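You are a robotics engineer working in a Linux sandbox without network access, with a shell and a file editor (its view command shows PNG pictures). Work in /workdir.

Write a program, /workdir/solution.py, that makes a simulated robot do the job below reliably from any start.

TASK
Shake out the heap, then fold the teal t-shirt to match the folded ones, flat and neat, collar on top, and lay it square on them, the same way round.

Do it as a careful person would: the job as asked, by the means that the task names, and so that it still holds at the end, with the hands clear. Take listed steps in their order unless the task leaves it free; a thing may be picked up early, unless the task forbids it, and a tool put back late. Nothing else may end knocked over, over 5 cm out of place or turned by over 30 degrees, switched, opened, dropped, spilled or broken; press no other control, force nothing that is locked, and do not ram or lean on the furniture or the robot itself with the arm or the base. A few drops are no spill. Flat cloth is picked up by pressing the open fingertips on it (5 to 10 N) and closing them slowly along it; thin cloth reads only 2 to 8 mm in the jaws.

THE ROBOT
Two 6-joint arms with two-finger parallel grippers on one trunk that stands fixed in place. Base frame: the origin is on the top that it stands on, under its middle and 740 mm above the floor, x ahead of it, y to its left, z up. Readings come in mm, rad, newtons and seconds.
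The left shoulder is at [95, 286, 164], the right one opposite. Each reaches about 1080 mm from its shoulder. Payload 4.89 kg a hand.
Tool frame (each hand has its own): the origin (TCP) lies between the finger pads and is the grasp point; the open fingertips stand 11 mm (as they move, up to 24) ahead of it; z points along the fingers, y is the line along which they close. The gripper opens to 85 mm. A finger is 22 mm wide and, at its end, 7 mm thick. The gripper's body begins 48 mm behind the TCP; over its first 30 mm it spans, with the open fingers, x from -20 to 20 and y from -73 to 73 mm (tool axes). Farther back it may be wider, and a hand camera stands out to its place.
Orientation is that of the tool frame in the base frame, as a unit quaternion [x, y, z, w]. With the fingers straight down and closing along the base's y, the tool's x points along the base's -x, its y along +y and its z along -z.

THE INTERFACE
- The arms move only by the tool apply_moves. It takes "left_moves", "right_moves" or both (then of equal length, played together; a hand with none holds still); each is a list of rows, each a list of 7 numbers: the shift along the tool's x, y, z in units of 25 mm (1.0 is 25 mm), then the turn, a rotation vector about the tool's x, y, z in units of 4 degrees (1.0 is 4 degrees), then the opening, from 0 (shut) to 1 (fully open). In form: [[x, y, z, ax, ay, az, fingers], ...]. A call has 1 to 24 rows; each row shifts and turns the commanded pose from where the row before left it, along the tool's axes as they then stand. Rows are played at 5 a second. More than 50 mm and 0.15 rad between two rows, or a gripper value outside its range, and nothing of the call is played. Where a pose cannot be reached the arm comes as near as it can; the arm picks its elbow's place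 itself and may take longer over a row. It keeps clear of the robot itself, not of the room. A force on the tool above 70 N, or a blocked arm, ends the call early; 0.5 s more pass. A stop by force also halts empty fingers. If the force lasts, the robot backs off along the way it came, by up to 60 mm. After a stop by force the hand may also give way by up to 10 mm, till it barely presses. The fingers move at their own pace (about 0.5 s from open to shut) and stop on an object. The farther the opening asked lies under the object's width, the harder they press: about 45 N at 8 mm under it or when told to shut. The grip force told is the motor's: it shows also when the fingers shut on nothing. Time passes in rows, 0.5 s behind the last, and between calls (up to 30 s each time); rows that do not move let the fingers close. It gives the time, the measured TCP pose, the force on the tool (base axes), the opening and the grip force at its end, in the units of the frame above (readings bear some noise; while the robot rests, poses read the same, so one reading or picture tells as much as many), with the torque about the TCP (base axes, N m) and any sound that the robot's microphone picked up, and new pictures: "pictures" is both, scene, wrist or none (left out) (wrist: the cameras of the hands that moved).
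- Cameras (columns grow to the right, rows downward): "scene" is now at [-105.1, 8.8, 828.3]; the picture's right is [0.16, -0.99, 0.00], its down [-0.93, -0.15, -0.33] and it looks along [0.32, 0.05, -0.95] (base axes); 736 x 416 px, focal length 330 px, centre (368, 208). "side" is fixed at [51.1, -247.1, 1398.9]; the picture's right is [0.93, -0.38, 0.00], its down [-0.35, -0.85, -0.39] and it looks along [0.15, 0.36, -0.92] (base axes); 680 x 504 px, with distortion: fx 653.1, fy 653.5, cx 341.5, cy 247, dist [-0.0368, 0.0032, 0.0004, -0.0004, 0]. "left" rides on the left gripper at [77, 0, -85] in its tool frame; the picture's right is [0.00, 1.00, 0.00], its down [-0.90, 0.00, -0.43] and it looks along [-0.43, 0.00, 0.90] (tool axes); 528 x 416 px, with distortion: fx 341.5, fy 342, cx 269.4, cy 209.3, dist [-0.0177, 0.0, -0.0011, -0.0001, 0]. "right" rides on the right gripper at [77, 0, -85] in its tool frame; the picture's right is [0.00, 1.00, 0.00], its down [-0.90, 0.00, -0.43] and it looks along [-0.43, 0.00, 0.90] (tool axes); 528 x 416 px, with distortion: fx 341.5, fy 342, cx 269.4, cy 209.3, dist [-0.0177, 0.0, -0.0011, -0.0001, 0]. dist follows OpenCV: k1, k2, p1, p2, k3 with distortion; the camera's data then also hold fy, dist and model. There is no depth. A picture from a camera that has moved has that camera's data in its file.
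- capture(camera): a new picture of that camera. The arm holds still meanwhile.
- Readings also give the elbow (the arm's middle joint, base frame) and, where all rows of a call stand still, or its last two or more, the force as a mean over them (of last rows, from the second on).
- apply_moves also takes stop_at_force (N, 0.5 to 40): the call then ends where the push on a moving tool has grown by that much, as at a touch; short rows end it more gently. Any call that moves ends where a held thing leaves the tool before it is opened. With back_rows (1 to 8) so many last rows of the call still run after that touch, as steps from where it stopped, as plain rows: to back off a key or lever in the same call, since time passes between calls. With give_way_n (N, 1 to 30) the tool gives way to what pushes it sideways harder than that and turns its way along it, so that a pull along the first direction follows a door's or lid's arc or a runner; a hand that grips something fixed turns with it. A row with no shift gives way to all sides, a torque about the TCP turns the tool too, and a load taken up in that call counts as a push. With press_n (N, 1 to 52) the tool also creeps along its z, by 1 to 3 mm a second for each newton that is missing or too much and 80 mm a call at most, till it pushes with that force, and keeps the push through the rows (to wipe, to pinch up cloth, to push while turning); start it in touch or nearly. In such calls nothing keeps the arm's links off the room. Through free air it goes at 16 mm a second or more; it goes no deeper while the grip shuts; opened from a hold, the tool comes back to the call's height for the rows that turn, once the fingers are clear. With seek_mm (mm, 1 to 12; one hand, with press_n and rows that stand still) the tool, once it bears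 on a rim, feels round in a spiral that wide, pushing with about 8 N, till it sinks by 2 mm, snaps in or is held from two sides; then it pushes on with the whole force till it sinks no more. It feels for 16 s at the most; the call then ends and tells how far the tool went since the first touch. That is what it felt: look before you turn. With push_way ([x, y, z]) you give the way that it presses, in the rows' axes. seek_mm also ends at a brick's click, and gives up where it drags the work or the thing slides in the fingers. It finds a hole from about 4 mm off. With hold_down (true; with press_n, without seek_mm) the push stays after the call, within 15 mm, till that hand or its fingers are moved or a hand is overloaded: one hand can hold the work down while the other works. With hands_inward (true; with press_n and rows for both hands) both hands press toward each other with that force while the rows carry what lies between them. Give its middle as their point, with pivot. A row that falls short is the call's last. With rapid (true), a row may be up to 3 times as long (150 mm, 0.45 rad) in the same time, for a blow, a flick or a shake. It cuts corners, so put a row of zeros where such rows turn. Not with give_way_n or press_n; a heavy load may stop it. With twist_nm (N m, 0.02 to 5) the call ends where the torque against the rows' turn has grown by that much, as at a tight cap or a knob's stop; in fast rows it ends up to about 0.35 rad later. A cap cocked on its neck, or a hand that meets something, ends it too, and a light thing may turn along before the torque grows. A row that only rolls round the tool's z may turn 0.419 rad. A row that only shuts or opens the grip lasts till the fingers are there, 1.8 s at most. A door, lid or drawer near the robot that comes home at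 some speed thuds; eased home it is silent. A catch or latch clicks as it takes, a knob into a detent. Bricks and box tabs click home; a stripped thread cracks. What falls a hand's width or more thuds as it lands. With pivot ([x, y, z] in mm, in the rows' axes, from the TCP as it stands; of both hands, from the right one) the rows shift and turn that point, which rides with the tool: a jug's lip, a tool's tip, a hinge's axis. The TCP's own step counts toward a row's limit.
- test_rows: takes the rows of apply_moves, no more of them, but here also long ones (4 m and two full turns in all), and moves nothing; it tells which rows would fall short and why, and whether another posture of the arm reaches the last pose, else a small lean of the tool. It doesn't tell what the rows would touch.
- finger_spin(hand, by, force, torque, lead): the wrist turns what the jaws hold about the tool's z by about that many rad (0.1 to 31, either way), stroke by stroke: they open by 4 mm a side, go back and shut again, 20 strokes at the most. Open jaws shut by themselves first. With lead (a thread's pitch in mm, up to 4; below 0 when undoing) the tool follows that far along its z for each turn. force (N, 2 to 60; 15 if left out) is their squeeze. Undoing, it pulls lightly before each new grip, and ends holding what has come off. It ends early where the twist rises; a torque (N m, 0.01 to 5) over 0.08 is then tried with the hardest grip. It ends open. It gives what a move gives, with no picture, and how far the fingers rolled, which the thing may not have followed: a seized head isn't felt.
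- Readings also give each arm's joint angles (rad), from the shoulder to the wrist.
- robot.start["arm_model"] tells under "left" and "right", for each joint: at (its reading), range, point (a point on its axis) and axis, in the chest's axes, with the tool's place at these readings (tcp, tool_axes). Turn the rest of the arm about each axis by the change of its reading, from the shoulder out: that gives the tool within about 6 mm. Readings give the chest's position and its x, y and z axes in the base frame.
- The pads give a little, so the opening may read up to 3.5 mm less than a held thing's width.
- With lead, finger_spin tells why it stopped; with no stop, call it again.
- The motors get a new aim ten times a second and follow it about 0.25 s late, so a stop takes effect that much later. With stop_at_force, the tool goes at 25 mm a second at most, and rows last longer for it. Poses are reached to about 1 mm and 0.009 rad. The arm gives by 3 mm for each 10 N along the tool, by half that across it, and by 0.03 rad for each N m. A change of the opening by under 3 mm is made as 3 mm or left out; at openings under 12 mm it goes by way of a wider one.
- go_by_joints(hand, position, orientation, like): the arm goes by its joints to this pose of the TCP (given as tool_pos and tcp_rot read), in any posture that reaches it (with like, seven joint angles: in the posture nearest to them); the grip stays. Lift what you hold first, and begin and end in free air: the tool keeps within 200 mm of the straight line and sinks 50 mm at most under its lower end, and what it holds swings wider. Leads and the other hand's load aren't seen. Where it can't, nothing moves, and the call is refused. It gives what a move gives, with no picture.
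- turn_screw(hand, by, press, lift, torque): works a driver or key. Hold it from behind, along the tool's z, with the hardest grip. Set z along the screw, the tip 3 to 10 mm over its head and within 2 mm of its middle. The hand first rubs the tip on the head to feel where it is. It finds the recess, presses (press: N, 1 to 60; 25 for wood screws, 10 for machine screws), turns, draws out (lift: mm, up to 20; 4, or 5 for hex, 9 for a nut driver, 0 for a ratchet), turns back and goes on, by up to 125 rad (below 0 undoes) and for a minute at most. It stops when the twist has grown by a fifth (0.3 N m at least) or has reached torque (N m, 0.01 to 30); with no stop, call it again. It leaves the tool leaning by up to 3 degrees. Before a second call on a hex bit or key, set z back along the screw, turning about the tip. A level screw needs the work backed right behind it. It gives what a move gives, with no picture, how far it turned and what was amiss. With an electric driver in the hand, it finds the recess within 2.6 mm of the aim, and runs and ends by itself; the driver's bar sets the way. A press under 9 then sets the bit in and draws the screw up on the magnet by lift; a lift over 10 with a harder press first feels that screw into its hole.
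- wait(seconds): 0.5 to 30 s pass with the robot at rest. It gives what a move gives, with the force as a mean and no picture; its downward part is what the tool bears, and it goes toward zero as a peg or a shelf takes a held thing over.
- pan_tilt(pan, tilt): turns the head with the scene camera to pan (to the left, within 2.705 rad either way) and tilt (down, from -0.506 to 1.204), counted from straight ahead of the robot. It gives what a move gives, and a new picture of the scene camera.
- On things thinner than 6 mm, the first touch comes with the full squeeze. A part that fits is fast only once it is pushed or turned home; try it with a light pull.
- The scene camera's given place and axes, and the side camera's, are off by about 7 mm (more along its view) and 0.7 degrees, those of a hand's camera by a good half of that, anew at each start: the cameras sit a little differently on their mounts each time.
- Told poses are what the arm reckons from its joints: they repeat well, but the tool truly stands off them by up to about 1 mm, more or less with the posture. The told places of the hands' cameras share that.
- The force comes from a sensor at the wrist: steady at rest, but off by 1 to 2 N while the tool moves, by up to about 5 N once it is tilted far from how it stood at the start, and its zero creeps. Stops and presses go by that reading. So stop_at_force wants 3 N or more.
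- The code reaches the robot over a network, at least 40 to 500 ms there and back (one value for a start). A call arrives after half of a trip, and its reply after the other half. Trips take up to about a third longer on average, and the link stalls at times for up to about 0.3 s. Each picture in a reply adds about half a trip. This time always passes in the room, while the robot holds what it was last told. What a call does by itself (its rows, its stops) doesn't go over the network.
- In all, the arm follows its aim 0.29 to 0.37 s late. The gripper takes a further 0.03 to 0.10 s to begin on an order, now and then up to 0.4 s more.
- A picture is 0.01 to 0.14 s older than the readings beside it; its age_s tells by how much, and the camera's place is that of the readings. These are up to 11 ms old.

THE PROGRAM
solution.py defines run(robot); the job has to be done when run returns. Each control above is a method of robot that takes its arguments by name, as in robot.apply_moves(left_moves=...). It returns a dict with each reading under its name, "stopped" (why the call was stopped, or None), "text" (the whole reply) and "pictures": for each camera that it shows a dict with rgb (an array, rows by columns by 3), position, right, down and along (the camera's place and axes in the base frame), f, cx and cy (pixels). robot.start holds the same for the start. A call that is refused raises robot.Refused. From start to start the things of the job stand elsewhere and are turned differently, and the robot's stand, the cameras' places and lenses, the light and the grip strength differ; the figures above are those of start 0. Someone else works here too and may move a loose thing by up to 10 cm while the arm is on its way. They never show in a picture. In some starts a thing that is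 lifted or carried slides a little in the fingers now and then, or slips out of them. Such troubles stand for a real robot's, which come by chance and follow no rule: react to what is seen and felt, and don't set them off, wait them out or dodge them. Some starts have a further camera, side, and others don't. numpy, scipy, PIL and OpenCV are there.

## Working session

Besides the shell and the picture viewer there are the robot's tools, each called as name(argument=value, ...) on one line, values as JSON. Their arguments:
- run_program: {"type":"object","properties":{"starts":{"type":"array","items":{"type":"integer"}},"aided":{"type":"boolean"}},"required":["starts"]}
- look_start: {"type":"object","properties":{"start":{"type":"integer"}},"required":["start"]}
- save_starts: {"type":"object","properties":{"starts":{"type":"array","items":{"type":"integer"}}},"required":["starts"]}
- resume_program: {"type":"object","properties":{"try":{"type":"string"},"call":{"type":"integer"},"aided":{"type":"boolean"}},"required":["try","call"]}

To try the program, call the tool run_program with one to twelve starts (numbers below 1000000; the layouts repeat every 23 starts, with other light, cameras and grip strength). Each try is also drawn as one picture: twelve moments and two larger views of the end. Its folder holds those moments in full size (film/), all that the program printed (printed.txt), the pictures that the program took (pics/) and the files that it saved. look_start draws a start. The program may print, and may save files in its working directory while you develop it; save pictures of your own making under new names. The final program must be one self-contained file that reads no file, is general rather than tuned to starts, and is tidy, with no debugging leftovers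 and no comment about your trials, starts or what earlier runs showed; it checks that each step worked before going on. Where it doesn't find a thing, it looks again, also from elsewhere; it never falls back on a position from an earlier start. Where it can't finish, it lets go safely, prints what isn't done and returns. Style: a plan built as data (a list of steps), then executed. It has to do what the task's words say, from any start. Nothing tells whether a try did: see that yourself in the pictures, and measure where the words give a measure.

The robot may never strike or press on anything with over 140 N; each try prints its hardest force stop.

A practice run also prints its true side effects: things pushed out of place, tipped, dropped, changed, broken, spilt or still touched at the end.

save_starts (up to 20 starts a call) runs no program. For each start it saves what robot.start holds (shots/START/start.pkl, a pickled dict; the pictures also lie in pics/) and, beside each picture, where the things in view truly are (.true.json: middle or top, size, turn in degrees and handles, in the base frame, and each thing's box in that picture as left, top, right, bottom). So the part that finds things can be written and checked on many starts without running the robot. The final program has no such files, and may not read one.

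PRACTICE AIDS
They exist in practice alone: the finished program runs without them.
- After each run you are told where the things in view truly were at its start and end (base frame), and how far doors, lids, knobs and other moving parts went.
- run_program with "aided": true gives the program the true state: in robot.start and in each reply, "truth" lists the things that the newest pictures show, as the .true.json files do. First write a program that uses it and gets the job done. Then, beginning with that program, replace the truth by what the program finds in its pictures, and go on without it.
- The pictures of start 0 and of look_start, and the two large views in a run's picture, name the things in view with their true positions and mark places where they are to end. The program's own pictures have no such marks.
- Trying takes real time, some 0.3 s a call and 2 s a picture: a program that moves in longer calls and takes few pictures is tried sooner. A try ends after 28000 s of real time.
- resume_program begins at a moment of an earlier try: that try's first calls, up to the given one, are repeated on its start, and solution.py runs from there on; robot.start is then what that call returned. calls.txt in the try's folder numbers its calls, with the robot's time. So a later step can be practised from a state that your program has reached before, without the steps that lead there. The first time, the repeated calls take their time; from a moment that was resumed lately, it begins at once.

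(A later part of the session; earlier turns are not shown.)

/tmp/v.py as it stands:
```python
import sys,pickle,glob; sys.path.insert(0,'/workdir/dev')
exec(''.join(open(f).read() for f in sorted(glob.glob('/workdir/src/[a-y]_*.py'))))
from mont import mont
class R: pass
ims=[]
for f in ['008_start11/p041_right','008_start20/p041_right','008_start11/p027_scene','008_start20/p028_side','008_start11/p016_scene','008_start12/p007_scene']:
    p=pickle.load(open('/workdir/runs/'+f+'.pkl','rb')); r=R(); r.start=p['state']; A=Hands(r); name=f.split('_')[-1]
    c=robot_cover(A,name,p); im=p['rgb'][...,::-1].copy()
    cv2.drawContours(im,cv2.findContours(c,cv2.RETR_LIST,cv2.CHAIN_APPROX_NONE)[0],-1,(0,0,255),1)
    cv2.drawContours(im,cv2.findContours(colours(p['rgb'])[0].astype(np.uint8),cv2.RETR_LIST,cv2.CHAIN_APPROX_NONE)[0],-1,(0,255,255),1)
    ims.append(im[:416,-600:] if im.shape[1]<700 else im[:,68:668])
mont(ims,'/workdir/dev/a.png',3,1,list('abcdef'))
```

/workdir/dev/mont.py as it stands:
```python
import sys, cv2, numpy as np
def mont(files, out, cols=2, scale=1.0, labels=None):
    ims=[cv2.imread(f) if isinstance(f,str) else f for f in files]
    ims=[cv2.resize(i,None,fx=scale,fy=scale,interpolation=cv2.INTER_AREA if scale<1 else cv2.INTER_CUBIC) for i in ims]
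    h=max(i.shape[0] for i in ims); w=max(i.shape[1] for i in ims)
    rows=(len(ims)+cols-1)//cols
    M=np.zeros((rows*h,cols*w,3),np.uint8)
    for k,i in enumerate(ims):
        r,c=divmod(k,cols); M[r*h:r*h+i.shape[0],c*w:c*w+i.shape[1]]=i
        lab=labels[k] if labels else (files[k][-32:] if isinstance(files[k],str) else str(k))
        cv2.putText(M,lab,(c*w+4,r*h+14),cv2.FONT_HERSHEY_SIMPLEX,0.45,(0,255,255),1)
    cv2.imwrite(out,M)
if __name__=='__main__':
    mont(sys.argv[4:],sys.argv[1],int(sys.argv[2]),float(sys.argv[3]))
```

```bash
cd /workdir; cat src/h_cloth* src/i_ways*
```

```text
# ---------------------------------------------------------------- reading the shirt

# The print as (along, across) from the gem's middle, which lies GEM_AT up from the shirt's middle.
GEM = np.array([[37, 33], [6, 52], [-52, 0], [6, -52], [37, -33]], float)
LETTERS = np.stack(np.meshgrid([-72.0, -68.0, -64.0], np.arange(-68.0, 69.0, 4)), -1).reshape(-1, 2)
GEM_AT = 89.0


def find_print(view, cloth):
    """The shirt's frame as its print tells it, or None where no whole gem shows."""
    ink = grown(cloth, -3) & view.seen & ~view.teal
    gems = [blob for blob in blobs(grown(grown(ink, -8), 8)) if area(blob & view.purple) > 1500]
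    if not gems or not 3500 < area(gems[0]) < 9000:
        return None
    middle, depth, letters = GRID[gems[0]].mean(0), depth_in(gems[0]), ink & ~grown(gems[0], 4)
    edge = resampled(np.vstack([GEM, GEM[:1]]), 5)
    frames = [Frame(middle, angle) for angle in np.radians(np.arange(0, 360, 3))]
    best = min(frames, key=lambda frame: np.abs(sample(depth, frame(edge))).mean() - 8 * sample(letters, frame(LETTERS)).mean())
    return Frame(best([-GEM_AT, 0]), best.angle)


def bends(line, reach=14.0):
    """How sharply an outline turns at each of its points; corners that stand out count above 0."""
    step = int(reach / CELL)
    ahead, behind = (np.roll(line, -step, 0) - line) @ [1, 1j], (line - np.roll(line, step, 0)) @ [1, 1j]
    return np.angle(ahead / behind)


def stretches(line, arcs):
    """For each point of an outline, the points that far along it, as complex numbers about their middle."""
    around = (line @ [1, 1j])[(np.arange(len(line))[:, None] + (arcs / CELL).astype(int)) % len(line)]
    return around - around.mean(1, keepdims=True)


def laid_over(around, half, arcs):
    """How far each stretch of an outline lies off a symmetric piece of edge that is turned to fit it."""
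    half = resampled(np.asarray(half, float), 1.0)[abs(arcs)]
    model = half[:, 0] + 1j * np.sign(arcs) * half[:, 1]
    model -= model.mean()
    turn = around @ model.conj()
    return around * (turn / abs(turn)).conj()[:, None] - model


def find_neck(line, expected=None):
    """The index of the neck's middle on an outline, and how far (mm) the outline there is from a collar's and shoulders'."""
    arcs, misfit = np.arange(-126, 127, 6), np.inf
    around, weights = stretches(line, arcs), np.where(abs(arcs) < 80, 2.0, 1.0)
    weights = np.sqrt(weights / weights.sum())
    hinges = np.c_[arcs ** 0, arcs, np.maximum(0, arcs - 55), np.maximum(0, -arcs - 55)] * weights[:, None]
    for dip, width in itertools.product((0.7, 1.1), (0.9, 1.0, 1.1)):
        half = HALF_EDGE[:7] * [1, width]
        half[:2, 0] = half[2, 0] + dip * (half[:2, 0] - half[2, 0])
        off = laid_over(around, half, arcs).real
        detail = off * weights - (off * weights) @ hinges @ np.linalg.pinv(hinges)
        misfit = np.minimum(misfit, norm(detail) + 0.3 * np.sqrt((off ** 2).mean(1)))
    if expected is not None:
        misfit = misfit - 1.0 + np.maximum(0, norm(line - expected) - 30) / 15
    return int(np.argmin(misfit)), float(misfit.min())


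def find_hem(line, facing):
    """How far (mm) an outline is from a hem between two square corners, the index of its middle, and its half length.

    A hem that faces the given way is the likelier one."""
    found, likely = [], 3 * unit(np.roll(line, -50, 0) - np.roll(line, 50, 0)) @ perp(heading(facing))
    for half in (146, 154, 162, 170):
        arcs = np.arange(-half - 80, half + 81, 6)
        misfit = np.sqrt((abs(laid_over(stretches(line, arcs), [[0, 0], [0, half], [-90, half]], arcs)) ** 2).mean(1)) - likely
        found.append((float(misfit.min()), int(np.argmin(misfit)), half))
    return min(found)


def creases(view, mask):
    """The share of a mask's inside that lies in the shade of folds and wrinkles."""
    light = np.log(view.rgb[..., 1] + 6.0)
    shade = cv2.GaussianBlur(light, (0, 0), 6.0) - cv2.GaussianBlur(light, (0, 0), 1.2)
    inside = grown(mask & view.teal, -14)
    return area(inside & (shade > 0.09)) / max(area(inside), 1.0)


# ---------------------------------------------------------------- the ways that the job needs
# Where both hands hold one edge, their ways come as (left, right).

PINCH_OPENING, PINCH_FORCE = 42.0, 7.0
HANG_HEIGHT, FULL_STRETCH, FAR_END, TRAIL_HALF = 520.0, 285.0, 200.0, 235.0
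FOLD_LINE, FOLD_TAPER, FOLD_ROLL, FOLD_LEAN = 102.0, 0.012, 7.0, 0.6
HEM_OVER, STACK_HALF, PACKET_HANG, LANDING_AT = 8.0, 80.0, 219.0, -116.0
EDGE_TURNS, TURNS_ROUND, EITHER_WAY = (0.0, 0.35, -0.35), (0.0, 0.8, -0.8, 1.57), (0.0, np.pi)
SPREAD_ENDS = ((-260, 230), (-260, 150), (-260, 105), (-160, 130), (-90, 130), (-30, 130), (30, 130))

Hold = collections.namedtuple("Hold", "frame half height yaws")
Take = collections.namedtuple("Take", "grips yaws turns inward")


def corner_turns(sense):
    """A corner may be pinched across either of its edges, or between them."""
    return tuple(sense * np.pi / 4 * np.arange(3))


def pinch_at(point, yaw, height=3.0):
    return Station(at(point, height), yaw, pinch=True)


def hold_of(points, height, yaws):
    """The hold of two hands at these points, the left one first."""
    span = points[0] - points[1]
    return Hold(Frame(np.mean(points, 0), bearing(span) - np.pi / 2), norm(span[:2]) / 2, height, np.array(yaws))


def squared(yaws, frame):
    """The yaws nearest to these with which the fingers close along a frame's first axis."""
    return yaws + wrap(2 * (frame.angle + np.pi / 2 - np.array(yaws))) / 2


def abreast(frame, yaws, stops):
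    """Ways of both hands side by side. A stop is (along, height, half span, wrists' lean apart, fingers' lean ahead)."""
    return [[Station(at(frame([along, side * half]), height), yaw, np.array([0.3 * apart + ahead, -side * apart]) @ frame.axes)
             for along, height, half, apart, ahead in stops] for side, yaw in zip((1, -1), yaws)]


def chained(*pairs):
    return [[station for pair in pairs for station in pair[k]] for k in range(2)]


def swung(start, end, apart=0.25):
    """Ways that carry both hands from one hold to another."""
    turn = wrap(end.frame.angle - start.frame.angle)
    pairs = []
    for share in np.linspace(0, 1, 3 + int(max(abs(turn), *abs(end.yaws - start.yaws)) / 0.9)):
        origin, half, height, yaws = ((1 - share) * a + share * b for a, b in
                                      zip((start.frame.origin, *start[1:]), (end.frame.origin, *end[1:])))
        pairs.append(abreast(Frame(origin, start.frame.angle + share * turn), yaws, [(0, height, half, 0.1 + (apart - 0.1) * share, 0)]))
    return chained(*pairs)


def leaving(way, toward):
    """A way with a last station that draws the opened fingers off the cloth."""
    return way + [way[-1]._replace(tip=way[-1].tip + at(25 * toward, 65))]


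def trail_way(trail, pinch):
    """From a pinch to hanging the shirt from one hand, and on to laying it down in a line, its lowest tip first."""
    top = trail([-TRAIL_HALF - 30, 0])
    stops = (at(0.7 * pinch.tip[:2] + 0.3 * top, 330), at(top, 590), at(trail([-15, 0]), 305), at(trail([TRAIL_HALF, 0]), 25))
    return leaving([pinch] + [Station(stop, pinch.yaw) for stop in stops], trail.axes[0])


def hanging_ways(start, frame, yaws, half, stretched):
    """From a hold on points twice half apart to hanging the shirt over a frame with slack, and on to a stretch."""
    high = Hold(frame, np.clip(half - 8, 70, stretched - 30), HANG_HEIGHT, np.array(yaws))
    return chained(swung(start, high), abreast(frame, yaws, [(0, HANG_HEIGHT, stretched, 0.25, 0)]))


def lane_ways(lane, half, start, yaws):
    """From a hold to hanging the shirt over the lane."""
    return hanging_ways(start, Frame(lane([FAR_END - 70, 0]), lane.angle), yaws, half, FULL_STRETCH)


def spreading_ways(lane, yaws, half, end, end_half):
    """Lays the hanging shirt down toward the robot, so that what hangs lowest lies at the lane's far end."""
    start = FAR_END + HANG_HEIGHT - np.interp(half, [180, 250], [480, 385])
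    end, end_half = max(end, start - HANG_HEIGHT + 25), min(half, end_half)
    halves = (half, min(half, end_half + 100), min(half, end_half + 15), end_half)
    stops = [(along, HANG_HEIGHT - start + along, span, 0.2, 0) for along, span in zip(np.linspace(start, end, 4), halves)]
    return [leaving(way, -lane.axes[0]) for way in abreast(lane, yaws, stops + [(end, 20, end_half, 0.15, 0)])]


def spreading_options(site, lane, yaws, half):
    """The spreading ways that end on the free table and keep the cloth off the posts, with their ranks by length."""
    for rank, end in enumerate(SPREAD_ENDS):
        ways = spreading_ways(lane, yaws, half, *end)
        spans = np.linspace(*([station.tip for station in way[:-1]] for way in ways), 12)
        if sample(site.posts, spans).min() > 25 and sample(site.free, spans[[0, -1], -1]).min() > 15:
            yield rank, ways


def bed_ways(bed, yaws, half):
    """Lays the shirt that hangs by its shoulders on its bed, hem first."""
    end = 236 - 0.43 * half
    stops = ((end - 445, 465, half, 0.2, 0), (end - 245, 262, half, 0.2, 0), (end - 110, 122, half, 0.15, -0.2), (end, 14, half, 0.05, -0.5))
    return [leaving(way, bed.axes[0]) for way in abreast(bed, yaws, stops)]


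def shoulder_ways(bed, half, start, yaws):
    """From a hold on the shoulders to hanging the shirt over its bed and laying it there."""
    return chained(hanging_ways(start, Frame(bed([-40, 0]), bed.angle), yaws, half, 215), bed_ways(bed, yaws, half))


def plan_lift(site, take, frame, onward):
    """Poses for a take and for the ways onward(frame, half, hold, yaws) from it, or None.

    Where the arms would have to cross, one hand first carries its grip round the other one: its poses come first."""
    grips, yaws, turns, inward = take
    start = hold_of(grips, 130, yaws)
    half, square = start.half, squared(yaws, start.frame)
    pinches = [[pinch_at(grip, yaw)] for grip, yaw in zip(grips, yaws)]
    if abs(wrap(start.frame.angle)) < 2.1:
        _, poses = site.plan(chained(pinches, onward(frame, half, start, square + wrap(frame.angle - start.frame.angle))), turns, HANDS)
        if poses:
            return None, poses
    found = []
    for first, second in ((0, 1), (1, 0)) if inward is not None else ():
        points, halfway, left_turns = np.array(grips), np.array(yaws), list(turns)
        points[first] = grips[second] + 170 * inward
        angle = hold_of(points, 0, yaws).frame.angle
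        turn = wrap(angle - start.frame.angle) + wrap(frame.angle - angle)
        halfway[first] += turn / 2
        ways = onward(frame, half, hold_of(points, 130, halfway), square + turn)
        carried = [Station(at(grips[first], 100), yaws[first]), Station(at(points[first], 130), halfway[first])]
        _, lead = site.plan([pinches[first] + carried + ways[first][1:]], [turns[first]], (HANDS[first],))
        if lead and abs(wrap(angle)) < 2.1:
            left_turns[first] = (yaw_of(lead[HANDS[first]][0][1]) - yaws[first],)
            cost, poses = site.plan(chained([ways[k][:1] if k == first else pinches[k] for k in range(2)], ways), left_turns, HANDS)
            if poses:
                found.append((cost, first, {hand: stops[:2] + poses[hand][:1] for hand, stops in lead.items()}, poses))
    return min(found)[2:] if found else None


def fold_way(start, end, yaw, rest_height):
    """Carries an edge over in an arc a little flatter than the flap's own."""
    toward, length = unit(end - start), norm(end - start)
    top = 0.36 * length
    arc = ((0.17, 0.7 * top + 6, -0.2), (0.5, top + 6, 0.2), (0.8, 0.6 * top + rest_height, 0.7), (1, rest_height, 1))
    return leaving([pinch_at(start, yaw)] + [Station(at(start + share * length * toward, z), yaw, -toward * FOLD_LEAN * lean)
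                                             for share, z, lean in arc], toward)


def side_ways(shirt, side, grips):
    """Folds the points grips of one side, as (along, out), over the fold line; with the turns that their pinches allow."""
    line = Frame((0, FOLD_LINE + FOLD_ROLL), FOLD_TAPER)
    return ([fold_way(*shirt(np.array([grip, line(line.local(grip) * [1, -1])]) * [1, side]), shirt.angle, 16) for grip in grips],
            [corner_turns(side) if along < -190 else EDGE_TURNS for along, _ in grips])


def half_ways(shirt, grips, top):
    """Folds the hem, held at grips, up to the top."""
    return ([fold_way(shirt(grip), shirt([top + HEM_OVER, grip[1]]), shirt.angle + np.pi / 2, 26) for grip in grips],
            [corner_turns(-np.sign(grip[1])) for grip in grips])


def laden(ways):
    """The ways of two hands with the packet hanging between them."""
    loads = []
    for left, right in zip(*ways):
        tops = np.linspace(left.tip, right.tip, 6) + np.outer(np.linspace(8, -8, 6), unit(left.tip - right.tip))
        loads.append((tops - 50 * UP, np.c_[tops[:, :2], np.maximum(PILE_TOP + 20, tops[:, 2] - PACKET_HANG + 20)], np.full(6, 20.0)))
    return [[station._replace(load=load) for station, load in zip(way, loads)] for way in ways]


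def stack_ways(fold, pile, most_lean):
    """Turns the packet over like a page, from the frame at the middle of its fold onto the pile."""
    yaws, landing = np.full(2, fold.angle + np.pi / 2), Frame(pile([LANDING_AT, 0]), pile.angle)
    turned = yaws + wrap(pile.angle - fold.angle)
    taken = abreast(fold, yaws, [(10, 12, STACK_HALF, 0.1, 0.24), (74, 170, STACK_HALF, 0.1, 0)])
    carried = swung(Hold(Frame(fold([124, 0]), fold.angle), STACK_HALF, 335, yaws),
                    Hold(Frame(landing([140, 0]), pile.angle), STACK_HALF, 335, turned), 0.1)
    laid = abreast(landing, turned, [(along * PACKET_HANG, PILE_TOP + up * PACKET_HANG, STACK_HALF, 0.1, -most_lean * lean) for along, up, lean in
                                     ((0, 1.14, 0.3), (0.12, 0.92, 0.4), (0.5, 0.64, 0.6), (0.84, 0.28, 0.85), (1, 0.08, 1))])
    return [leaving([way[0]._replace(pinch=True, load=None)] + way[1:], pile.axes[0]) for way in laden(chained(taken, carried, laid))]


def first_plan(site, options, hands=None):
    """The cost and the poses of the first of several (penalty, ways, turns) that fits."""
    for penalty, ways, turns in options:
        cost, poses = site.plan(ways, turns, hands)
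        if poses:
            return cost + penalty, poses
    return 100.0, None


def plan_stack(site, fold):
    options = itertools.product((None, [(0.0, -0.6), (0.0, 0.6)]), (FOLD_LEAN, 0.0))
    return first_plan(site, ((rank, stack_ways(fold, site.pile, lean), turns) for rank, (turns, lean) in enumerate(options)))


# ---------------------------------------------------------------- choosing where to work

WORK_MIDDLE, HEADINGS = np.array([330.0, 0.0]), np.radians(np.arange(-120, 121, 5))
SLEEVE_GRIPS = np.array([[120.0, 251.0], [85.0, 229.0], [165.0, 192.0], [50.0, 205.0], [20.0, 163.0], [-20.0, 161.0]])
CORNER_GRIP, SHOULDER_GRIP = np.array([-222.0, 162.0]), np.array([180.0, 160.0])
HEM_GRIPS = np.array([[-231.0, 84.0], [-231.0, -84.0]])
LANE_EDGE = np.array([[FAR_END + 10, 0], [FAR_END + 10, 190], [40, 220], [-80, 140], [-220, 100], [-220, 0]])


def both_sides(points, step=None):
    points = np.atleast_2d(points) if step is None else resampled(points, step)
    return np.vstack([points, points * [1, -1]])


def spread_over(edge):
    """Points on a closed edge and all over its inside."""
    return np.vstack([edge * share for share in (1.0, 0.75, 0.5, 0.2)])


def ranked_frames(site, needs, angles):
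    """Frames that meet needs best. A need is (distances, points, margin wanted, lack that costs 1)."""
    cells = np.argwhere((site.free > 90) & (norm(GRID - WORK_MIDDLE) < 380))
    cells = cells[(cells % 3 == 0).all(1)]
    origins, found = GRID[tuple(cells.T)], []
    for angle in angles:
        cost = 0.3 * angle ** 2 + (norm(origins - WORK_MIDDLE) / 280) ** 2
        for distances, points, margin, lack in needs:
            spots = cells[:, None] + np.round(Frame((0, 0), angle)(points) / CELL).astype(int)
            least = distances[tuple(np.clip(spots, 0, np.array(distances.shape) - 1).T)].min(0)
            cost += (np.maximum(0, margin - least) / lack) ** 2
        for _ in range(4):
            best = np.argmin(cost)
            found.append((cost[best], Frame(origins[best], angle)))
            cost = np.where(norm(origins - origins[best]) < 16, np.inf, cost)
    return sorted(found, key=lambda entry: entry[0])


def cheapest(frames, efforts, enough=4):
    """The frame that costs least once the arms' efforts there are counted in, or None."""
    found = []
    for cost, frame in frames[:120]:
        if len(found) >= enough or (found and cost > min(found)[0] - 0.5):
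            break
        for effort in efforts(frame):
            cost += 0.25 * effort
            if effort >= 100:
                break
        else:
            found.append((cost, len(found), frame))
    return min(found)[2] if found else None


def choose_lane(site):
    """Where the shirt is shaken out and spread."""
    def efforts(lane):
        yaws, grips = np.full(2, lane.angle + np.pi / 2), lane(both_sides([FAR_END - 30, 160]))
        pinches = [[pinch_at(grip, yaws[0])] for grip in grips]
        yield site.plan(chained(pinches, lane_ways(lane, 160, hold_of(grips, 130, yaws), yaws)), [EDGE_TURNS] * 2, HANDS)[0]
        for half in (160, 270):
            yield first_plan(site, ((0.7 * rank, ways, [EITHER_WAY] * 2) for rank, ways in spreading_options(site, lane, yaws, half)), HANDS)[0]

    edge, far = both_sides(LANE_EDGE, 35), both_sides(LANE_EDGE[:3], 35)
    needs = [(site.table, edge, 22, 20), (site.board, far, 25, 35), (site.board, edge, 0, 45),
             (site.posts, spread_over(far), 70, 35), (site.posts, spread_over(edge), 0, 60)]
    return cheapest(ranked_frames(site, needs, HEADINGS[abs(HEADINGS) < 1.1]), efforts)


def choose_trail(site, lane):
    """Where the shirt is laid down in a line; the frame's first axis points the way of the hand, toward the pile's side."""
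    def directed(frame):
        return Frame(frame.origin, frame.angle + np.copysign(np.pi / 2, frame.local(site.pile.origin)[1]))

    def efforts(frame):
        yaws, grips = np.full(2, frame.angle), frame(both_sides([0, TRAIL_HALF]))
        yield site.plan([trail_way(directed(frame), pinch_at(directed(frame)([-120, 0]), frame.angle))], [TURNS_ROUND])[0]
        pinches = [[pinch_at(grip, frame.angle)] for grip in grips]
        yield site.plan(chained(pinches, lane_ways(lane, TRAIL_HALF, hold_of(grips, 130, yaws), yaws)), [TURNS_ROUND] * 2, HANDS)[0]

    line = both_sides(np.array([[0, 0], [0, TRAIL_HALF]]), 40)
    best = cheapest(ranked_frames(site, [(site.free, line, 100, 30)], HEADINGS[abs(HEADINGS) < 1.1]), efforts, 2)
    return best and directed(best)


def choose_bed(site):
    """Where the shirt is laid flat and folded."""
    def efforts(bed):
        yield site.plan(bed_ways(bed, np.full(2, bed.angle + np.pi / 2), 170), [EITHER_WAY] * 2, HANDS)[0]
        yield site.plan(*half_ways(bed, HEM_GRIPS, 234))[0]
        for side in (1, -1):
            free = [grip for grip in SLEEVE_GRIPS if site.pinch_turns(bed(grip * [1, side]), bed.angle)]
            yield first_plan(site, ((2 * rank, *side_ways(bed, side, [grip, CORNER_GRIP])) for rank, grip in enumerate(free[:3])))[0]
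        yield plan_stack(site, Frame(bed([15, 0]), bed.angle))[0]

    body, sleeves, strip = both_sides(HALF_EDGE[8:], 30), both_sides(HALF_EDGE[4:9], 30), rim(np.array([234.0, 112.0]), 30)
    grips = both_sides([SHOULDER_GRIP, CORNER_GRIP])
    needs = [(site.table, np.vstack([body, grips]), 25, 15), (site.table, both_sides(HALF_EDGE[2]), -10, 15), (site.table, sleeves, 0, 50),
             (site.board, strip, 4, 10), (site.board, body, 5, 25), (site.board, sleeves, 5, 120), (site.board, grips, 30, 15),
             (site.posts, spread_over(np.vstack([body, sleeves])), 10, 5), (site.free, np.vstack([body, sleeves]), 45, 70)]
    return cheapest(ranked_frames(site, needs, HEADINGS[abs(wrap(HEADINGS - site.pile.angle)) < 2.45]), efforts)
```

```bash
cd /workdir; sed -n 1,260p src/j_job*
```

```text
# ---------------------------------------------------------------- the job

BODY = both_sides(HALF_EDGE[8:11], 12)
HEM = resampled(np.array([[-240.0, 150.0], [-240.0, -150.0]]), 12)
SHOULDERS = both_sides(HALF_EDGE[:5], 12)
ENDS = np.vstack([HEM, SHOULDERS])[abs(np.vstack([HEM, SHOULDERS])[:, 1]) < 85]
OPEN_SIDE, FOLDED_SIDE = resampled(HALF_EDGE[8:11], 10), Frame((0, FOLD_LINE), FOLD_TAPER)(np.outer(range(-220, 160, 10), [1, 0]))
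FIRST_ARCS, LATER_ARCS, NECK_MISFITS, HEM_MISFIT = (150, 130), (195, 172, 150), (2.4, 2.0, 2.0), 7.7
MOST_ROUNDS, SPREAD_AREA, STICKS_OUT, SLEEVES_OUT = 6, 6e4, FOLD_LINE + 38, 222.0


class Spoilt(Trouble):
    """The shirt lies so that trying the same step again is of no use."""


class Sight:
    """The shirt as it was seen from above."""

    def __init__(self, view, cloth):
        self.view, self.cloth = view, cloth
        self.line, self.depth, self.clear = outline(cloth), depth_in(cloth), depth_in(view.seen)

    def grip_at(self, index, reach=26.0):
        """A place for a pinch inside a point of the outline: the middle of the cloth within reach of it."""
        return GRID[self.cloth & (norm(GRID - self.line[index]) < reach)].mean(0)

    def yaw_at(self, index):
        return bearing(self.line[(index + 8) % len(self.line)] - self.line[index - 8])

    def ink(self):
        return area(grown(self.cloth, -8) & self.view.seen & ~self.view.teal & ~self.view.wood)

    def sides(self, middle, arc):
        """The indices that far along the outline from an index: the one on the wearer's left first, where that is the neck."""
        sense = -1 if self.ink() > 300 else 1
        return [(middle + side * sense * int(arc / CELL)) % len(self.line) for side in (1, -1)]

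    def peaks(self, score, apart):
        """Indices on the outline with the highest scores, each well apart from those before it."""
        while np.isfinite(score.max()):
            index = int(np.argmax(score))
            yield index
            score = np.where(norm(self.line - self.line[index]) < apart, -np.inf, score)

    def tips(self, reach, count):
        """Indices of the sharp corners that reach farthest."""
        return list(itertools.islice(self.peaks(reach + 35 * np.minimum(bends(self.line, 24.0), 1.6), 35), count))


class Worker(Eyes):
    """Finds the shirt on the table and handles it."""

    def __init__(self, robot):
        super().__init__(robot)
        self.site = self.trail = self.lane = self.bed = self.sight = self.region = None
        self.lowest = 0.0

    def cloth_in(self, view, near):
        """The shirt's mask in a view: the teal near a place that is not the pile's."""
        cloths = [blob for blob in blobs(solid(view.hide(self.site.pile_box)) & (self.site.table > -120)) if area(blob) > 2500]
        if not cloths:
            raise Trouble("the shirt is not seen")
        return max(cloths, key=lambda blob: area(blob & (norm(GRID - near) < 300)) + 0.01 * area(blob))

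    def expect(self, frame, shape, lowest=0.0):
        """Notes where the shirt is being laid, and on which side of the frame its part that hung lowest will lie."""
        points = frame(resampled(np.vstack([shape, shape[:1]]), 70))
        self.region, self.lowest = points[sample(self.site.table, points) > -40], frame.angle + lowest

    def see(self, height=4.0):
        """The shirt, seen anew unless it has not been touched since."""
        if self.sight is None:
            if self.region is None:
                self.travel(ASIDE, opening=dict.fromkeys(HANDS, 1.0))
                rough = self.cloth_in(self.head_view((300, 0, 0), 15.0), self.lane.origin)
                self.region = outline(grown(hull(rough), 60), 70)
            points, self.region = self.region, None
            view = self.look(points, height)
            cloth = self.cloth_in(view, points.mean(0))
            unseen = grown(cloth, 8) & ~view.seen & (self.site.free > 12) & (self.site.board > 30)
            if area(unseen) > 500:
                view.add(self.look(GRID[unseen].mean(0) + rim(np.array([120, 120]), 60), height).hide(self.site.pile_box))
                cloth = self.cloth_in(view, points.mean(0))
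            self.sight, self.region = Sight(view, cloth), outline(grown(hull(cloth), 30), 70)
        return self.sight

    def measure_pile(self, places):
        for place in places:
            pile = measure_pile(self.look(place + rim(PILE_HALF + 45, 60), PILE_TOP - 5))
            if pile is not None:
                return pile
        raise Trouble("the pile is not seen")

    def holds(self, hand):
        return self.opening[hand] == 0 and self.width(hand) > 1.0

    def check_hold(self, hands):
        if not all(self.holds(hand) for hand in hands):
            raise Trouble("the cloth is not in the fingers")

    def approach(self, poses, others=ASIDE, floor=120.0):
        """Brings the opened fingers down to the first of each hand's poses."""
        if not poses:
            raise Trouble("the arms have no room to take the cloth there")
        self.sight = None
        hover = {hand: (stops[0][0] + HOVER * UP, stops[0][1]) for hand, stops in poses.items()}
        self.travel({**others, **hover}, floor, opening=dict.fromkeys(poses, PINCH_OPENING / 85))
        self.go(legs(poses, None, 1))

    def squeeze(self, hands, anchor=None):
        """Presses the fingertips on the cloth and shuts them; the finger nearer to an anchor point stays where it is."""
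        rows, widths = {}, np.linspace(PINCH_OPENING, 12.5, 5)
        for hand in hands:
            side = 0 if anchor is None else np.sign(self.axes(hand)[:2, 1] @ (anchor - self.tip(hand)[:2]))
            closing = [[0, side * (widths[0] - widths[1]) / 50, 0, 0, 0, 0, width / 85] for width in widths]
            rows[hand] = [[0] * 6 + [widths[0] / 85], *closing, [0] * 7]
        self.send(rows, press_n=PINCH_FORCE)
        self.check_hold(hands)

    def pinch(self, poses, anchor=None, **options):
        """Pinches the cloth at the first of each hand's poses, and returns the rest of them."""
        self.approach(poses, **options)
        self.squeeze(poses, anchor)
        return legs(poses, 1)

    def take(self, lead, poses):
        """Pinches the cloth with both hands, one of them first where it has a lead; returns the rest of the poses."""
        if lead:
            self.go(self.pinch(lead), speed=200)
            self.pinch({hand: stops for hand, stops in poses.items() if hand not in lead}, others={}, floor=200.0)
        else:
            self.pinch(poses)
        return legs(poses, 1)

    def put(self, poses, speed):
        """Carries the cloth through the poses, lets go at the last but one and draws off to the last."""
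        self.go(legs(poses, None, -1), speed=speed)
        self.grip(dict.fromkeys(poses, 0.4))
        self.go(legs(poses, -1))

    def shake(self, hands, way, slack=np.zeros(3)):
        """Swings the hands to and fro along a level direction, after each has given the cloth some slack."""
        stroke = at(90 * way, 30)
        if self.track_room(self.lines({hand: [(self.place(hand) + stroke, self.axes(hand))] for hand in hands})) < 0:
            stroke = -80 * UP
        shifts = [0 * stroke] + [stroke, 0 * stroke, -stroke, 0 * stroke] * 2 + [0 * stroke] * 2
        self.send({hand: [[*self.axes(hand).T @ shift / 25, 0, 0, 0, 0] for shift in [-SIDE[hand] * slack] + shifts]
                   for hand in hands}, rapid=True)
        self.check_hold(hands)

    def hang(self, poses):
        """Lifts the shirt through the poses, draws it taut on the way to the last of them and shakes it.

        Returns half the span at which it was taut."""
        self.go(legs(poses, None, -1), speed=350)
        self.check_hold(HANDS)
        self.go(legs(poses, -1), stop_at_force=3, speed=60)
        self.check_hold(HANDS)
        span = self.tip("left") - self.tip("right")
        self.shake(HANDS, -perp(unit(span[:2])), 10 * unit(span))
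        return norm(span) / 2

    def lay(self, poses):
        self.go(legs(poses, None, 1), rest=3)
        self.check_hold(HANDS)
        self.put(legs(poses, 1), 240)

    def lay_line(self, poses):
        """Hangs the shirt from one hand, shakes it and lays it along the trail."""
        self.go(legs(poses, None, 2), speed=400)
        self.check_hold(poses)
        self.expect(self.trail, CORNERS * [TRAIL_HALF + 50, 110], np.pi)
        self.shake(poses, self.trail.axes[0])
        self.put(legs(poses, 2), 300)

    def let_go(self):
        """Lowers what the hands hold onto the table, opens them and lifts them off it."""
        holding = tuple(hand for hand in HANDS if self.holds(hand) and self.tip(hand)[2] > 150)
        shut = [hand for hand in HANDS if self.opening[hand] < 0.9]
        with contextlib.suppress(Trouble):
            if holding:
                self.region, self.lowest = None, self.lane.angle
                middle = np.mean([self.tip(hand)[:2] for hand in holding], 0)
                for end in (-60, 30):
                    poses = self.onward(holding, [[Station(at(0.7 * (self.tip(hand)[:2] - middle) + self.lane([along, 0]), z), self.yaw(hand))
                                                   for along, z in ((FAR_END - 80, self.tip(hand)[2]), (end, 70))] for hand in holding], TURNS_ROUND)
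                    if poses:
                        self.go(poses)
                        break
        with contextlib.suppress(Trouble):
            if shut:
                self.sight = None
                self.grip(dict.fromkeys(shut, 0.5))
                self.shift({hand: max(5.0, 150 - self.tip(hand)[2]) * UP for hand in shut})
        self.unwind()


class Job(Worker):
    """The steps of the job. Each checks what it began with or left, and raises Trouble where that is amiss."""

    def __init__(self, robot):
        super().__init__(robot)
        self.shirt, self.on_pile, self.by_hem, self.rounds, self.lays = None, False, False, 0, 0

    def survey(self):
        self.keep_off = self.sight = None
        self.travel(ASIDE, opening=dict.fromkeys(HANDS, 1.0))
        view = self.head_view((300, 0, 0), 0.0)
        table, rough = find_table(view), find_pile(view.level(PILE_TOP - 5))
        places = ([] if rough is None else [rough.origin]) + [np.array([330.0, y]) for y in (400, -400, 0)]
        self.site = Site(table, self.measure_pile(places))
        self.keep_off = self.site.pile_rods
        self.lane, self.bed = choose_lane(self.site), choose_bed(self.site)
        self.trail = self.lane and choose_trail(self.site, self.lane)
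        if self.trail is None or self.bed is None:
            raise Trouble("no place on the table is fit for folding")
        self.region = outline(grown(hull(self.cloth_in(view, self.lane.origin)), 60), 70)

    def lift_heap(self):
        """Takes the top layer near the shirt's middle, feeling down for it step by step, and shakes the shirt out from there."""
        base, self.on_pile, self.by_hem = PILE_TOP * self.on_pile, False, False
        if base:
            spots = self.site.pile(self.dice.uniform(-50, 50, (12, 2)))
        else:
            depth = np.minimum(self.see().depth, self.site.free - 20)
            spots = GRID[depth >= min(60.0, 0.7 * depth.max())]
            spots = spots[self.dice.integers(len(spots), size=12)]
        plans = (self.site.plan([trail_way(self.trail, pinch_at(spot, 0.0, base + 34))], [TURNS_ROUND])[1] for spot in spots)
        poses = next((poses for poses in plans if poses), None)
        self.approach(poses)
        hand, = poses
        for drop in (12, 11, 0):
            self.grip({hand: 0.0})
            if self.holds(hand):
                break
            self.shift({hand: -max(drop, 1) * UP}, opening={hand: PINCH_OPENING / 85})
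        else:
            if base:
                raise Trouble("the shirt is not on the pile")
            self.squeeze(poses)
        self.lay_line(legs(poses, 1))

    def hang_by_tip(self):
        """Shakes the shirt out from the tip that hung lowest, so that it lies with two opposite corners at its ends."""
        sight = self.see()
        for tip in sight.tips(sight.line @ heading(self.lowest), 5):
            pinch = pinch_at(sight.grip_at(tip), sight.yaw_at(tip))
            turns = self.site.pinch_turns(pinch.tip[:2], pinch.yaw, TURNS_ROUND)
            poses = turns and self.site.plan([trail_way(self.trail, pinch)], [turns])[1]
            if poses:
                self.rounds = self.lays = 0
                return self.lay_line(self.pinch(poses))
        raise Spoilt("no tip of the shirt can be taken")

    def neck_in(self, sight):
        """The index of the neck on the outline, or None where the shoulders do not show or were taken too often."""
        printed = find_print(sight.view, sight.cloth)
        expected = printed and printed(HALF_EDGE[0])
```

```bash
cd /workdir; sed -n 260,500p src/j_job*; cat dev/mk.sh dev/v.py dev/res.py
```

```text
        expected = printed and printed(HALF_EDGE[0])
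        if self.by_hem and not printed:
            along, across = self.lane.local(sight.line).T
            expected = sight.line[np.argmax(along - 2 * abs(across))]
        neck, misfit = find_neck(sight.line, expected)
        width = np.ptp(sight.line @ unit(np.subtract(*sight.line[sight.sides(neck, 110)])))
        if self.lays < len(NECK_MISFITS) and area(sight.cloth) > 8e4 and width > 330 and (self.by_hem or misfit < NECK_MISFITS[self.lays]):
            return neck
        return None

    def hem_takes(self, sight):
        """Takes at the hem's corners, if it shows: first the one that will leave the shirt face down."""
        misfit, middle, half = find_hem(sight.line, self.lowest)
        yaw = bearing(sight.line[(middle + 50) % len(sight.line)] - sight.line[middle - 50])
        grips = np.array([sight.grip_at(index) for index in sight.sides(middle, -half)])
        for order, inward in ((1, perp(heading(yaw))), (-1, None)) if misfit < HEM_MISFIT else ():
            turns = [self.site.pinch_turns(grip, yaw, corner_turns(-np.sign((grip - grips.mean(0)) @ heading(yaw)))) for grip in grips[::order]]
            if all(turns):
                yield Take(grips[::order], [yaw, yaw], turns, inward)

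    def tip_takes(self, sight):
        """Takes at the tip that hung lowest and the one farthest from it, or at the next best ones."""
        pairs = [(first + second, low, far) for first, low in enumerate(sight.tips(sight.line @ heading(self.lowest), 3))
                 for second, far in enumerate(sight.tips(norm(sight.line - sight.line[low]), 4))]
        for _, *pair in sorted(pairs):
            pair.sort(key=lambda index: -sight.line[index] @ perp(heading(self.lane.angle / 2)))
            grips, yaws = np.array([sight.grip_at(index, 30) for index in pair]), [sight.yaw_at(index) for index in pair]
            turns = [self.site.pinch_turns(grip, yaw, TURNS_ROUND) for grip, yaw in zip(grips, yaws)]
            if all(turns) and norm(grips[0] - grips[1]) > 130:
                yield Take(grips, yaws, turns, None)

    def spread_once(self, sight):
        """Takes the shirt by its hem, or else by two tips, stretches it, shakes it and spreads it on the lane."""
        for take, by_hem in itertools.chain(zip(self.hem_takes(sight), [True] * 2), zip(self.tip_takes(sight), [False] * 12)):
            lift = plan_lift(self.site, take, self.lane, lane_ways)
            if lift:
                break
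        else:
            raise Spoilt("the shirt cannot be taken with both hands")
        self.rounds, self.lays, self.by_hem = self.rounds + 1, 0, False
        half = self.hang(self.take(*lift)) - 8
        for span in (half, 0.8 * half):
            for _, ways in spreading_options(self.site, self.lane, [self.yaw(hand) for hand in HANDS], span):
                poses = self.onward(HANDS, ways, TURNS_ROUND[:3])
                if poses:
                    self.expect(self.lane, np.vstack([LANE_EDGE, LANE_EDGE[::-1] * [1, -1]]) * [1.12, 1.25])
                    self.lay(poses)
                    self.by_hem = by_hem and 125 < half < 185
                    return
        raise Trouble("the arms have no room to spread the shirt")

    def spread_out(self):
        """Goes from corners to corners until the shoulders show."""
        while self.neck_in(self.see()) is None:
            if self.rounds >= MOST_ROUNDS or (self.rounds and area(self.see().cloth) < SPREAD_AREA):
                raise Spoilt("the shirt is still tangled")
            self.spread_once(self.see())

    def lay_flat(self):
        """Takes the shirt by its shoulders, shakes it and lays it face down on its bed."""
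        sight = self.see()
        neck, lift = self.neck_in(sight), None
        for arc in () if neck is None else LATER_ARCS if self.lays or area(sight.cloth) > 1.45e5 else FIRST_ARCS:
            spots = sight.sides(neck, arc)
            yaws = [sight.yaw_at(spot) for spot in spots]
            grips = sight.line[spots] + 8 * np.array([perp(heading(yaw)) for yaw in yaws])
            turns = [self.site.pinch_turns(grip, yaw, EDGE_TURNS) for grip, yaw in zip(grips, yaws)]
            lift = all(turns) and plan_lift(self.site, Take(grips, yaws, turns, unit(grips.mean(0) - sight.line[neck])), self.bed, shoulder_ways)
            if lift:
                break
        if not lift:
            self.lays = len(NECK_MISFITS)
            raise Spoilt("the shoulders cannot be taken")
        self.lays, self.by_hem = self.lays + 1, False
        poses, count = self.take(*lift), len(bed_ways(self.bed, (0, 0), 0)[0])
        half = self.hang(legs(poses, None, -count)) - 6
        self.expect(self.bed, EDGE * 1.06, np.pi)
        self.lay(self.onward(HANDS, bed_ways(self.bed, squared([self.yaw(hand) for hand in HANDS], self.bed), half)) or legs(poses, -count))
        self.shirt = self.bed

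    def in_sight(self, sight, model):
        """The points of a model of the shirt that are seen on the open table."""
        points = self.shirt(model)
        return model[(sample(self.site.free, points) > 5) & (sample(sight.clear, points) > 8)]

    def refit(self, sight, model):
        for scale in (20.0, 8.0):
            shown = self.in_sight(sight, model)
            if len(shown) < len(model) / 4:
                raise Spoilt("too little of the shirt is seen")
            self.shirt, _ = fit_edge(sight.depth, shown, self.shirt, scale)

    def flatness(self, sight):
        """How far the sides, the hem and the shoulders lie off their places, the share in creases, the print seen and the sleeves' reach."""
        self.refit(sight, np.vstack([BODY, HEM, SHOULDERS]))
        off = [np.percentile([0, *abs(sample(sight.depth, self.shirt(self.in_sight(sight, model))))], 90) for model in (BODY, HEM, SHOULDERS)]
        across = self.shirt.local(sight.line)[:, 1]
        sleeves = [(side * across).max() for side in (1, -1) if len(self.in_sight(sight, np.array([[90, side * SLEEVES_OUT]])))]
        return (*off, creases(sight.view, filled(self.shirt(CORNERS * [225, 150]))), sight.ink(), min(sleeves, default=SLEEVES_OUT))

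    def check_flat(self):
        sight = self.see()
        sides, hem, shoulders, creased, ink, sleeves = self.flatness(sight)
        if sides > 14 or hem > 14 or shoulders > 18 or creased > 0.05 or ink > 300:
            raise Spoilt("the shirt does not lie flat and face down")
        if sleeves < SLEEVES_OUT and self.neck_in(sight) is not None:
            raise Spoilt("a sleeve is rolled in")

    def fold(self, poses, toward, speed):
        """Pinches an edge without drawing the shirt along, and carries it over to where a mirror shows the pinch."""
        rest = self.pinch(poses, self.shirt.origin)
        for hand, stops in rest.items():
            drift = (self.place(hand) - poses[hand][0][0])[:2]
            shares = np.minimum(1, np.arange(1, len(stops) + 1) / (len(stops) - 1))
            rest[hand] = [(place + at(drift - 2 * share * (drift @ toward) * toward, 0), axes) for (place, axes), share in zip(stops, shares)]
        self.put(rest, speed)

    def loose_grips(self, sight, side):
        """For the upper and the lower part of one side, where it sticks out beyond its fold: places to take it, best first."""
        local, found = self.shirt.local(sight.line) * [1, side], []
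        for region, slant in ((local[:, 0] > -70, 0.45), (local[:, 0] <= -70, -0.25)):
            score = np.where(region & (local[:, 1] > STICKS_OUT), local @ [slant, 1], -np.inf)
            grips = (sight.grip_at(index, 22) for index in sight.peaks(score, 25))
            found.append([self.shirt.local(grip) * [1, side] for grip in
                          itertools.islice((grip for grip in grips if self.site.pinch_turns(grip, self.shirt.angle)), 4)])
        return [grips for grips in found if grips]

    def fold_side(self, side):
        """Folds the right side (-1) or, after it, the left one (1) onto the back."""
        for attempt in range(4):
            sight = self.see(8.0)
            edges = [FOLDED_SIDE if attempt else OPEN_SIDE, (FOLDED_SIDE if side > 0 else OPEN_SIDE) * [1, -1]]
            self.refit(sight, np.vstack([ENDS, *edges]) * [1, side])
            found = self.loose_grips(sight, side)
            if not found:
                return
            pairs = sorted(itertools.product(*map(enumerate, found)), key=lambda pair: sum(rank for rank, _ in pair))
            options = [[grip for _, grip in pair] for pair in pairs[:6]] + [[grip] for grips in found for grip in grips[:2]]
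            plans = (self.site.plan(*side_ways(self.shirt, side, grips))[1] for grips in options)
            self.fold(next((poses for poses in plans if poses), None), self.shirt.axes[1], 140)
        raise Spoilt("the side does not stay folded")

    def box(self, sight, length):
        """The frame and the half sizes of the folded shirt, which has to be square and of about this half length."""
        frame, half, misses = fit_box(sight.line, self.shirt)
        if abs(half - [length, FOLD_LINE + 2]).max() > 16 or misses.max() > 24 or misses.min() < -32:
            raise Spoilt("the shirt is not folded square")
        return frame, half

    def fold_half(self):
        sight = self.see(8.0)
        self.shirt, half = self.box(sight, 230)
        local = self.shirt.local(sight.line)
        hem = local[local[:, 0] < 30 - half[0]]
        grips = np.array([hem[np.argsort(abs(hem[:, 1] - across))[:8]].mean(0) + [9, 0] for across in (hem[:, 1].max() - 24, hem[:, 1].min() + 24)])
        self.fold(self.site.plan(*half_ways(self.shirt, grips, local[:, 0].max()))[1], self.shirt.axes[0], 160)
        self.expect(self.shirt, CORNERS * [160, 150] + [117, 0])

    def stack(self):
        self.site = Site(self.site.table, self.measure_pile([self.site.pile.origin]))
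        self.keep_off = self.site.pile_rods
        packet, half = self.box(self.see(18.0), PILE_HALF[0])
        poses = self.pinch(plan_stack(self.site, Frame(packet([-half[0], 0]), packet.angle))[1], packet.origin)
        self.go(legs(poses, None, -5), speed=180, rest=2)
        self.check_hold(HANDS)
        self.on_pile = True
        self.put(legs(poses, -5), 120)

    def neatness(self):
        """Of the shirt on the pile: where its collar lies, its turn, how far its edges lie beyond the pile's and how far a part sticks out."""
        pile = self.site.pile
        view = self.look(pile(rim(PILE_HALF + 70, 60)), PILE_TOP + 15)
        cloths = blobs(solid(view) & filled(pile(CORNERS * (PILE_HALF + 120))))
        printed = cloths and find_print(view, cloths[0])
        if not printed:
            raise Spoilt("the print is not on top")
        box, half, misses = fit_box(outline(cloths[0]), pile)
        beyond = (abs(pile.local(box(CORNERS * half))) - PILE_HALF).max()
        return (*pile.local(printed(HALF_EDGE[0])), wrap(printed.angle + np.pi - pile.angle), beyond, misses.max())

    def check_stack(self):
        along, across, turn, beyond, out = self.neatness()
        if abs(along - COLLAR_AT) > 25 or abs(across) > 24 or abs(turn) > 0.17 or beyond > 22 or out > 13:
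            raise Spoilt("the shirt does not lie neatly on the pile")


Step = collections.namedtuple("Step", "name action tries back")
PLAN = [
    Step("survey the table", Job.survey, 3, "survey the table"),
    Step("shake out the heap", Job.lift_heap, 4, "survey the table"),
    Step("shake it out from a tip", Job.hang_by_tip, 3, "shake out the heap"),
    Step("spread it out", Job.spread_out, 3, "shake out the heap"),
    Step("lay it face down", Job.lay_flat, 2, "spread it out"),
    Step("check that it lies flat", Job.check_flat, 2, "spread it out"),
    Step("fold the right side in", lambda job: job.fold_side(-1), 3, "shake out the heap"),
    Step("fold the left side in", lambda job: job.fold_side(1), 3, "shake out the heap"),
    Step("fold it in half", Job.fold_half, 3, "shake out the heap"),
    Step("lay it on the pile", Job.stack, 3, "shake out the heap"),
    Step("check it on the pile", Job.check_stack, 3, "shake out the heap"),
]
TIME_LIMIT, MOST_TROUBLES = 1500.0, 80


def run(robot):
    job, names = Job(robot), [step.name for step in PLAN]
    index, tries, troubles = 0, 0, 0
    while index < len(PLAN) and troubles < MOST_TROUBLES and job.now["clock"] < TIME_LIMIT:
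        step = PLAN[index]
        try:
            step.action(job)
            index, tries = index + 1, 0
        except Trouble as trouble:
            print(f"{step.name}: {trouble}")
            job.let_go()
            tries, troubles = tries + 1, troubles + 1
            if isinstance(trouble, Spoilt) or tries >= step.tries:
                index, tries = names.index(step.back), 0
    job.let_go()
    with contextlib.suppress(Trouble):
        job.travel(DONE, opening=dict.fromkeys(HANDS, 1.0))
    if index < len(PLAN):
        print("Not done: " + "; ".join(names[index:]))
#!/bin/bash
cd /workdir; cat src/[a-y]_*.py dev/dbg.py "$@" dev/tail.py > solution.py; python3 -m py_compile solution.py && date
TIME_LIMIT = 500.0

def _resume(robot, step, pile, lane, bed, trail, lays=1, **more):
    pictures = dict(robot.start.get("pictures") or {})
    for c in ("left", "right", "scene"):
        if c not in pictures: pictures[c] = robot.capture(camera=c)["pictures"][c]
    robot.start["pictures"] = pictures
    F = lambda t: Frame(t[:2], np.radians(t[2]))
    job = Job(robot)
    job.travel(ASIDE, opening=dict.fromkeys(HANDS, 1.0))
    job.site = Site(find_table(job.head_view((300, 0, 0), 0.0)), F(pile)); job.keep_off = job.site.pile_rods
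    job.lane, job.bed, job.trail = F(lane), F(bed), F(trail)
    job.shirt, job.lays = job.bed, lays
    job.expect(job.bed, EDGE * 1.06, np.pi)
    job.__dict__.update(more)
    return job
def _go_on(job, step, last=None, troubles=3):
    names = [s.name for s in PLAN]; index, tries = names.index(step), 0
    while index < (names.index(last) + 1 if last else len(PLAN)) and troubles > 0:
        step = PLAN[index]
        try:
            step.action(job); index, tries = index + 1, 0
        except Trouble as trouble:
            print(f"{step.name}: {trouble}"); job.let_go(); tries, troubles = tries + 1, troubles - 1
            if isinstance(trouble, Spoilt) or tries >= step.tries:
                if step.back == "shake out the heap": break
                index, tries = names.index(step.back), 0
S14 = dict(pile=(310, 369, 335.7), lane=(360, 10, -10), bed=(372, -26, -5), trail=(312, -50, 115))
```

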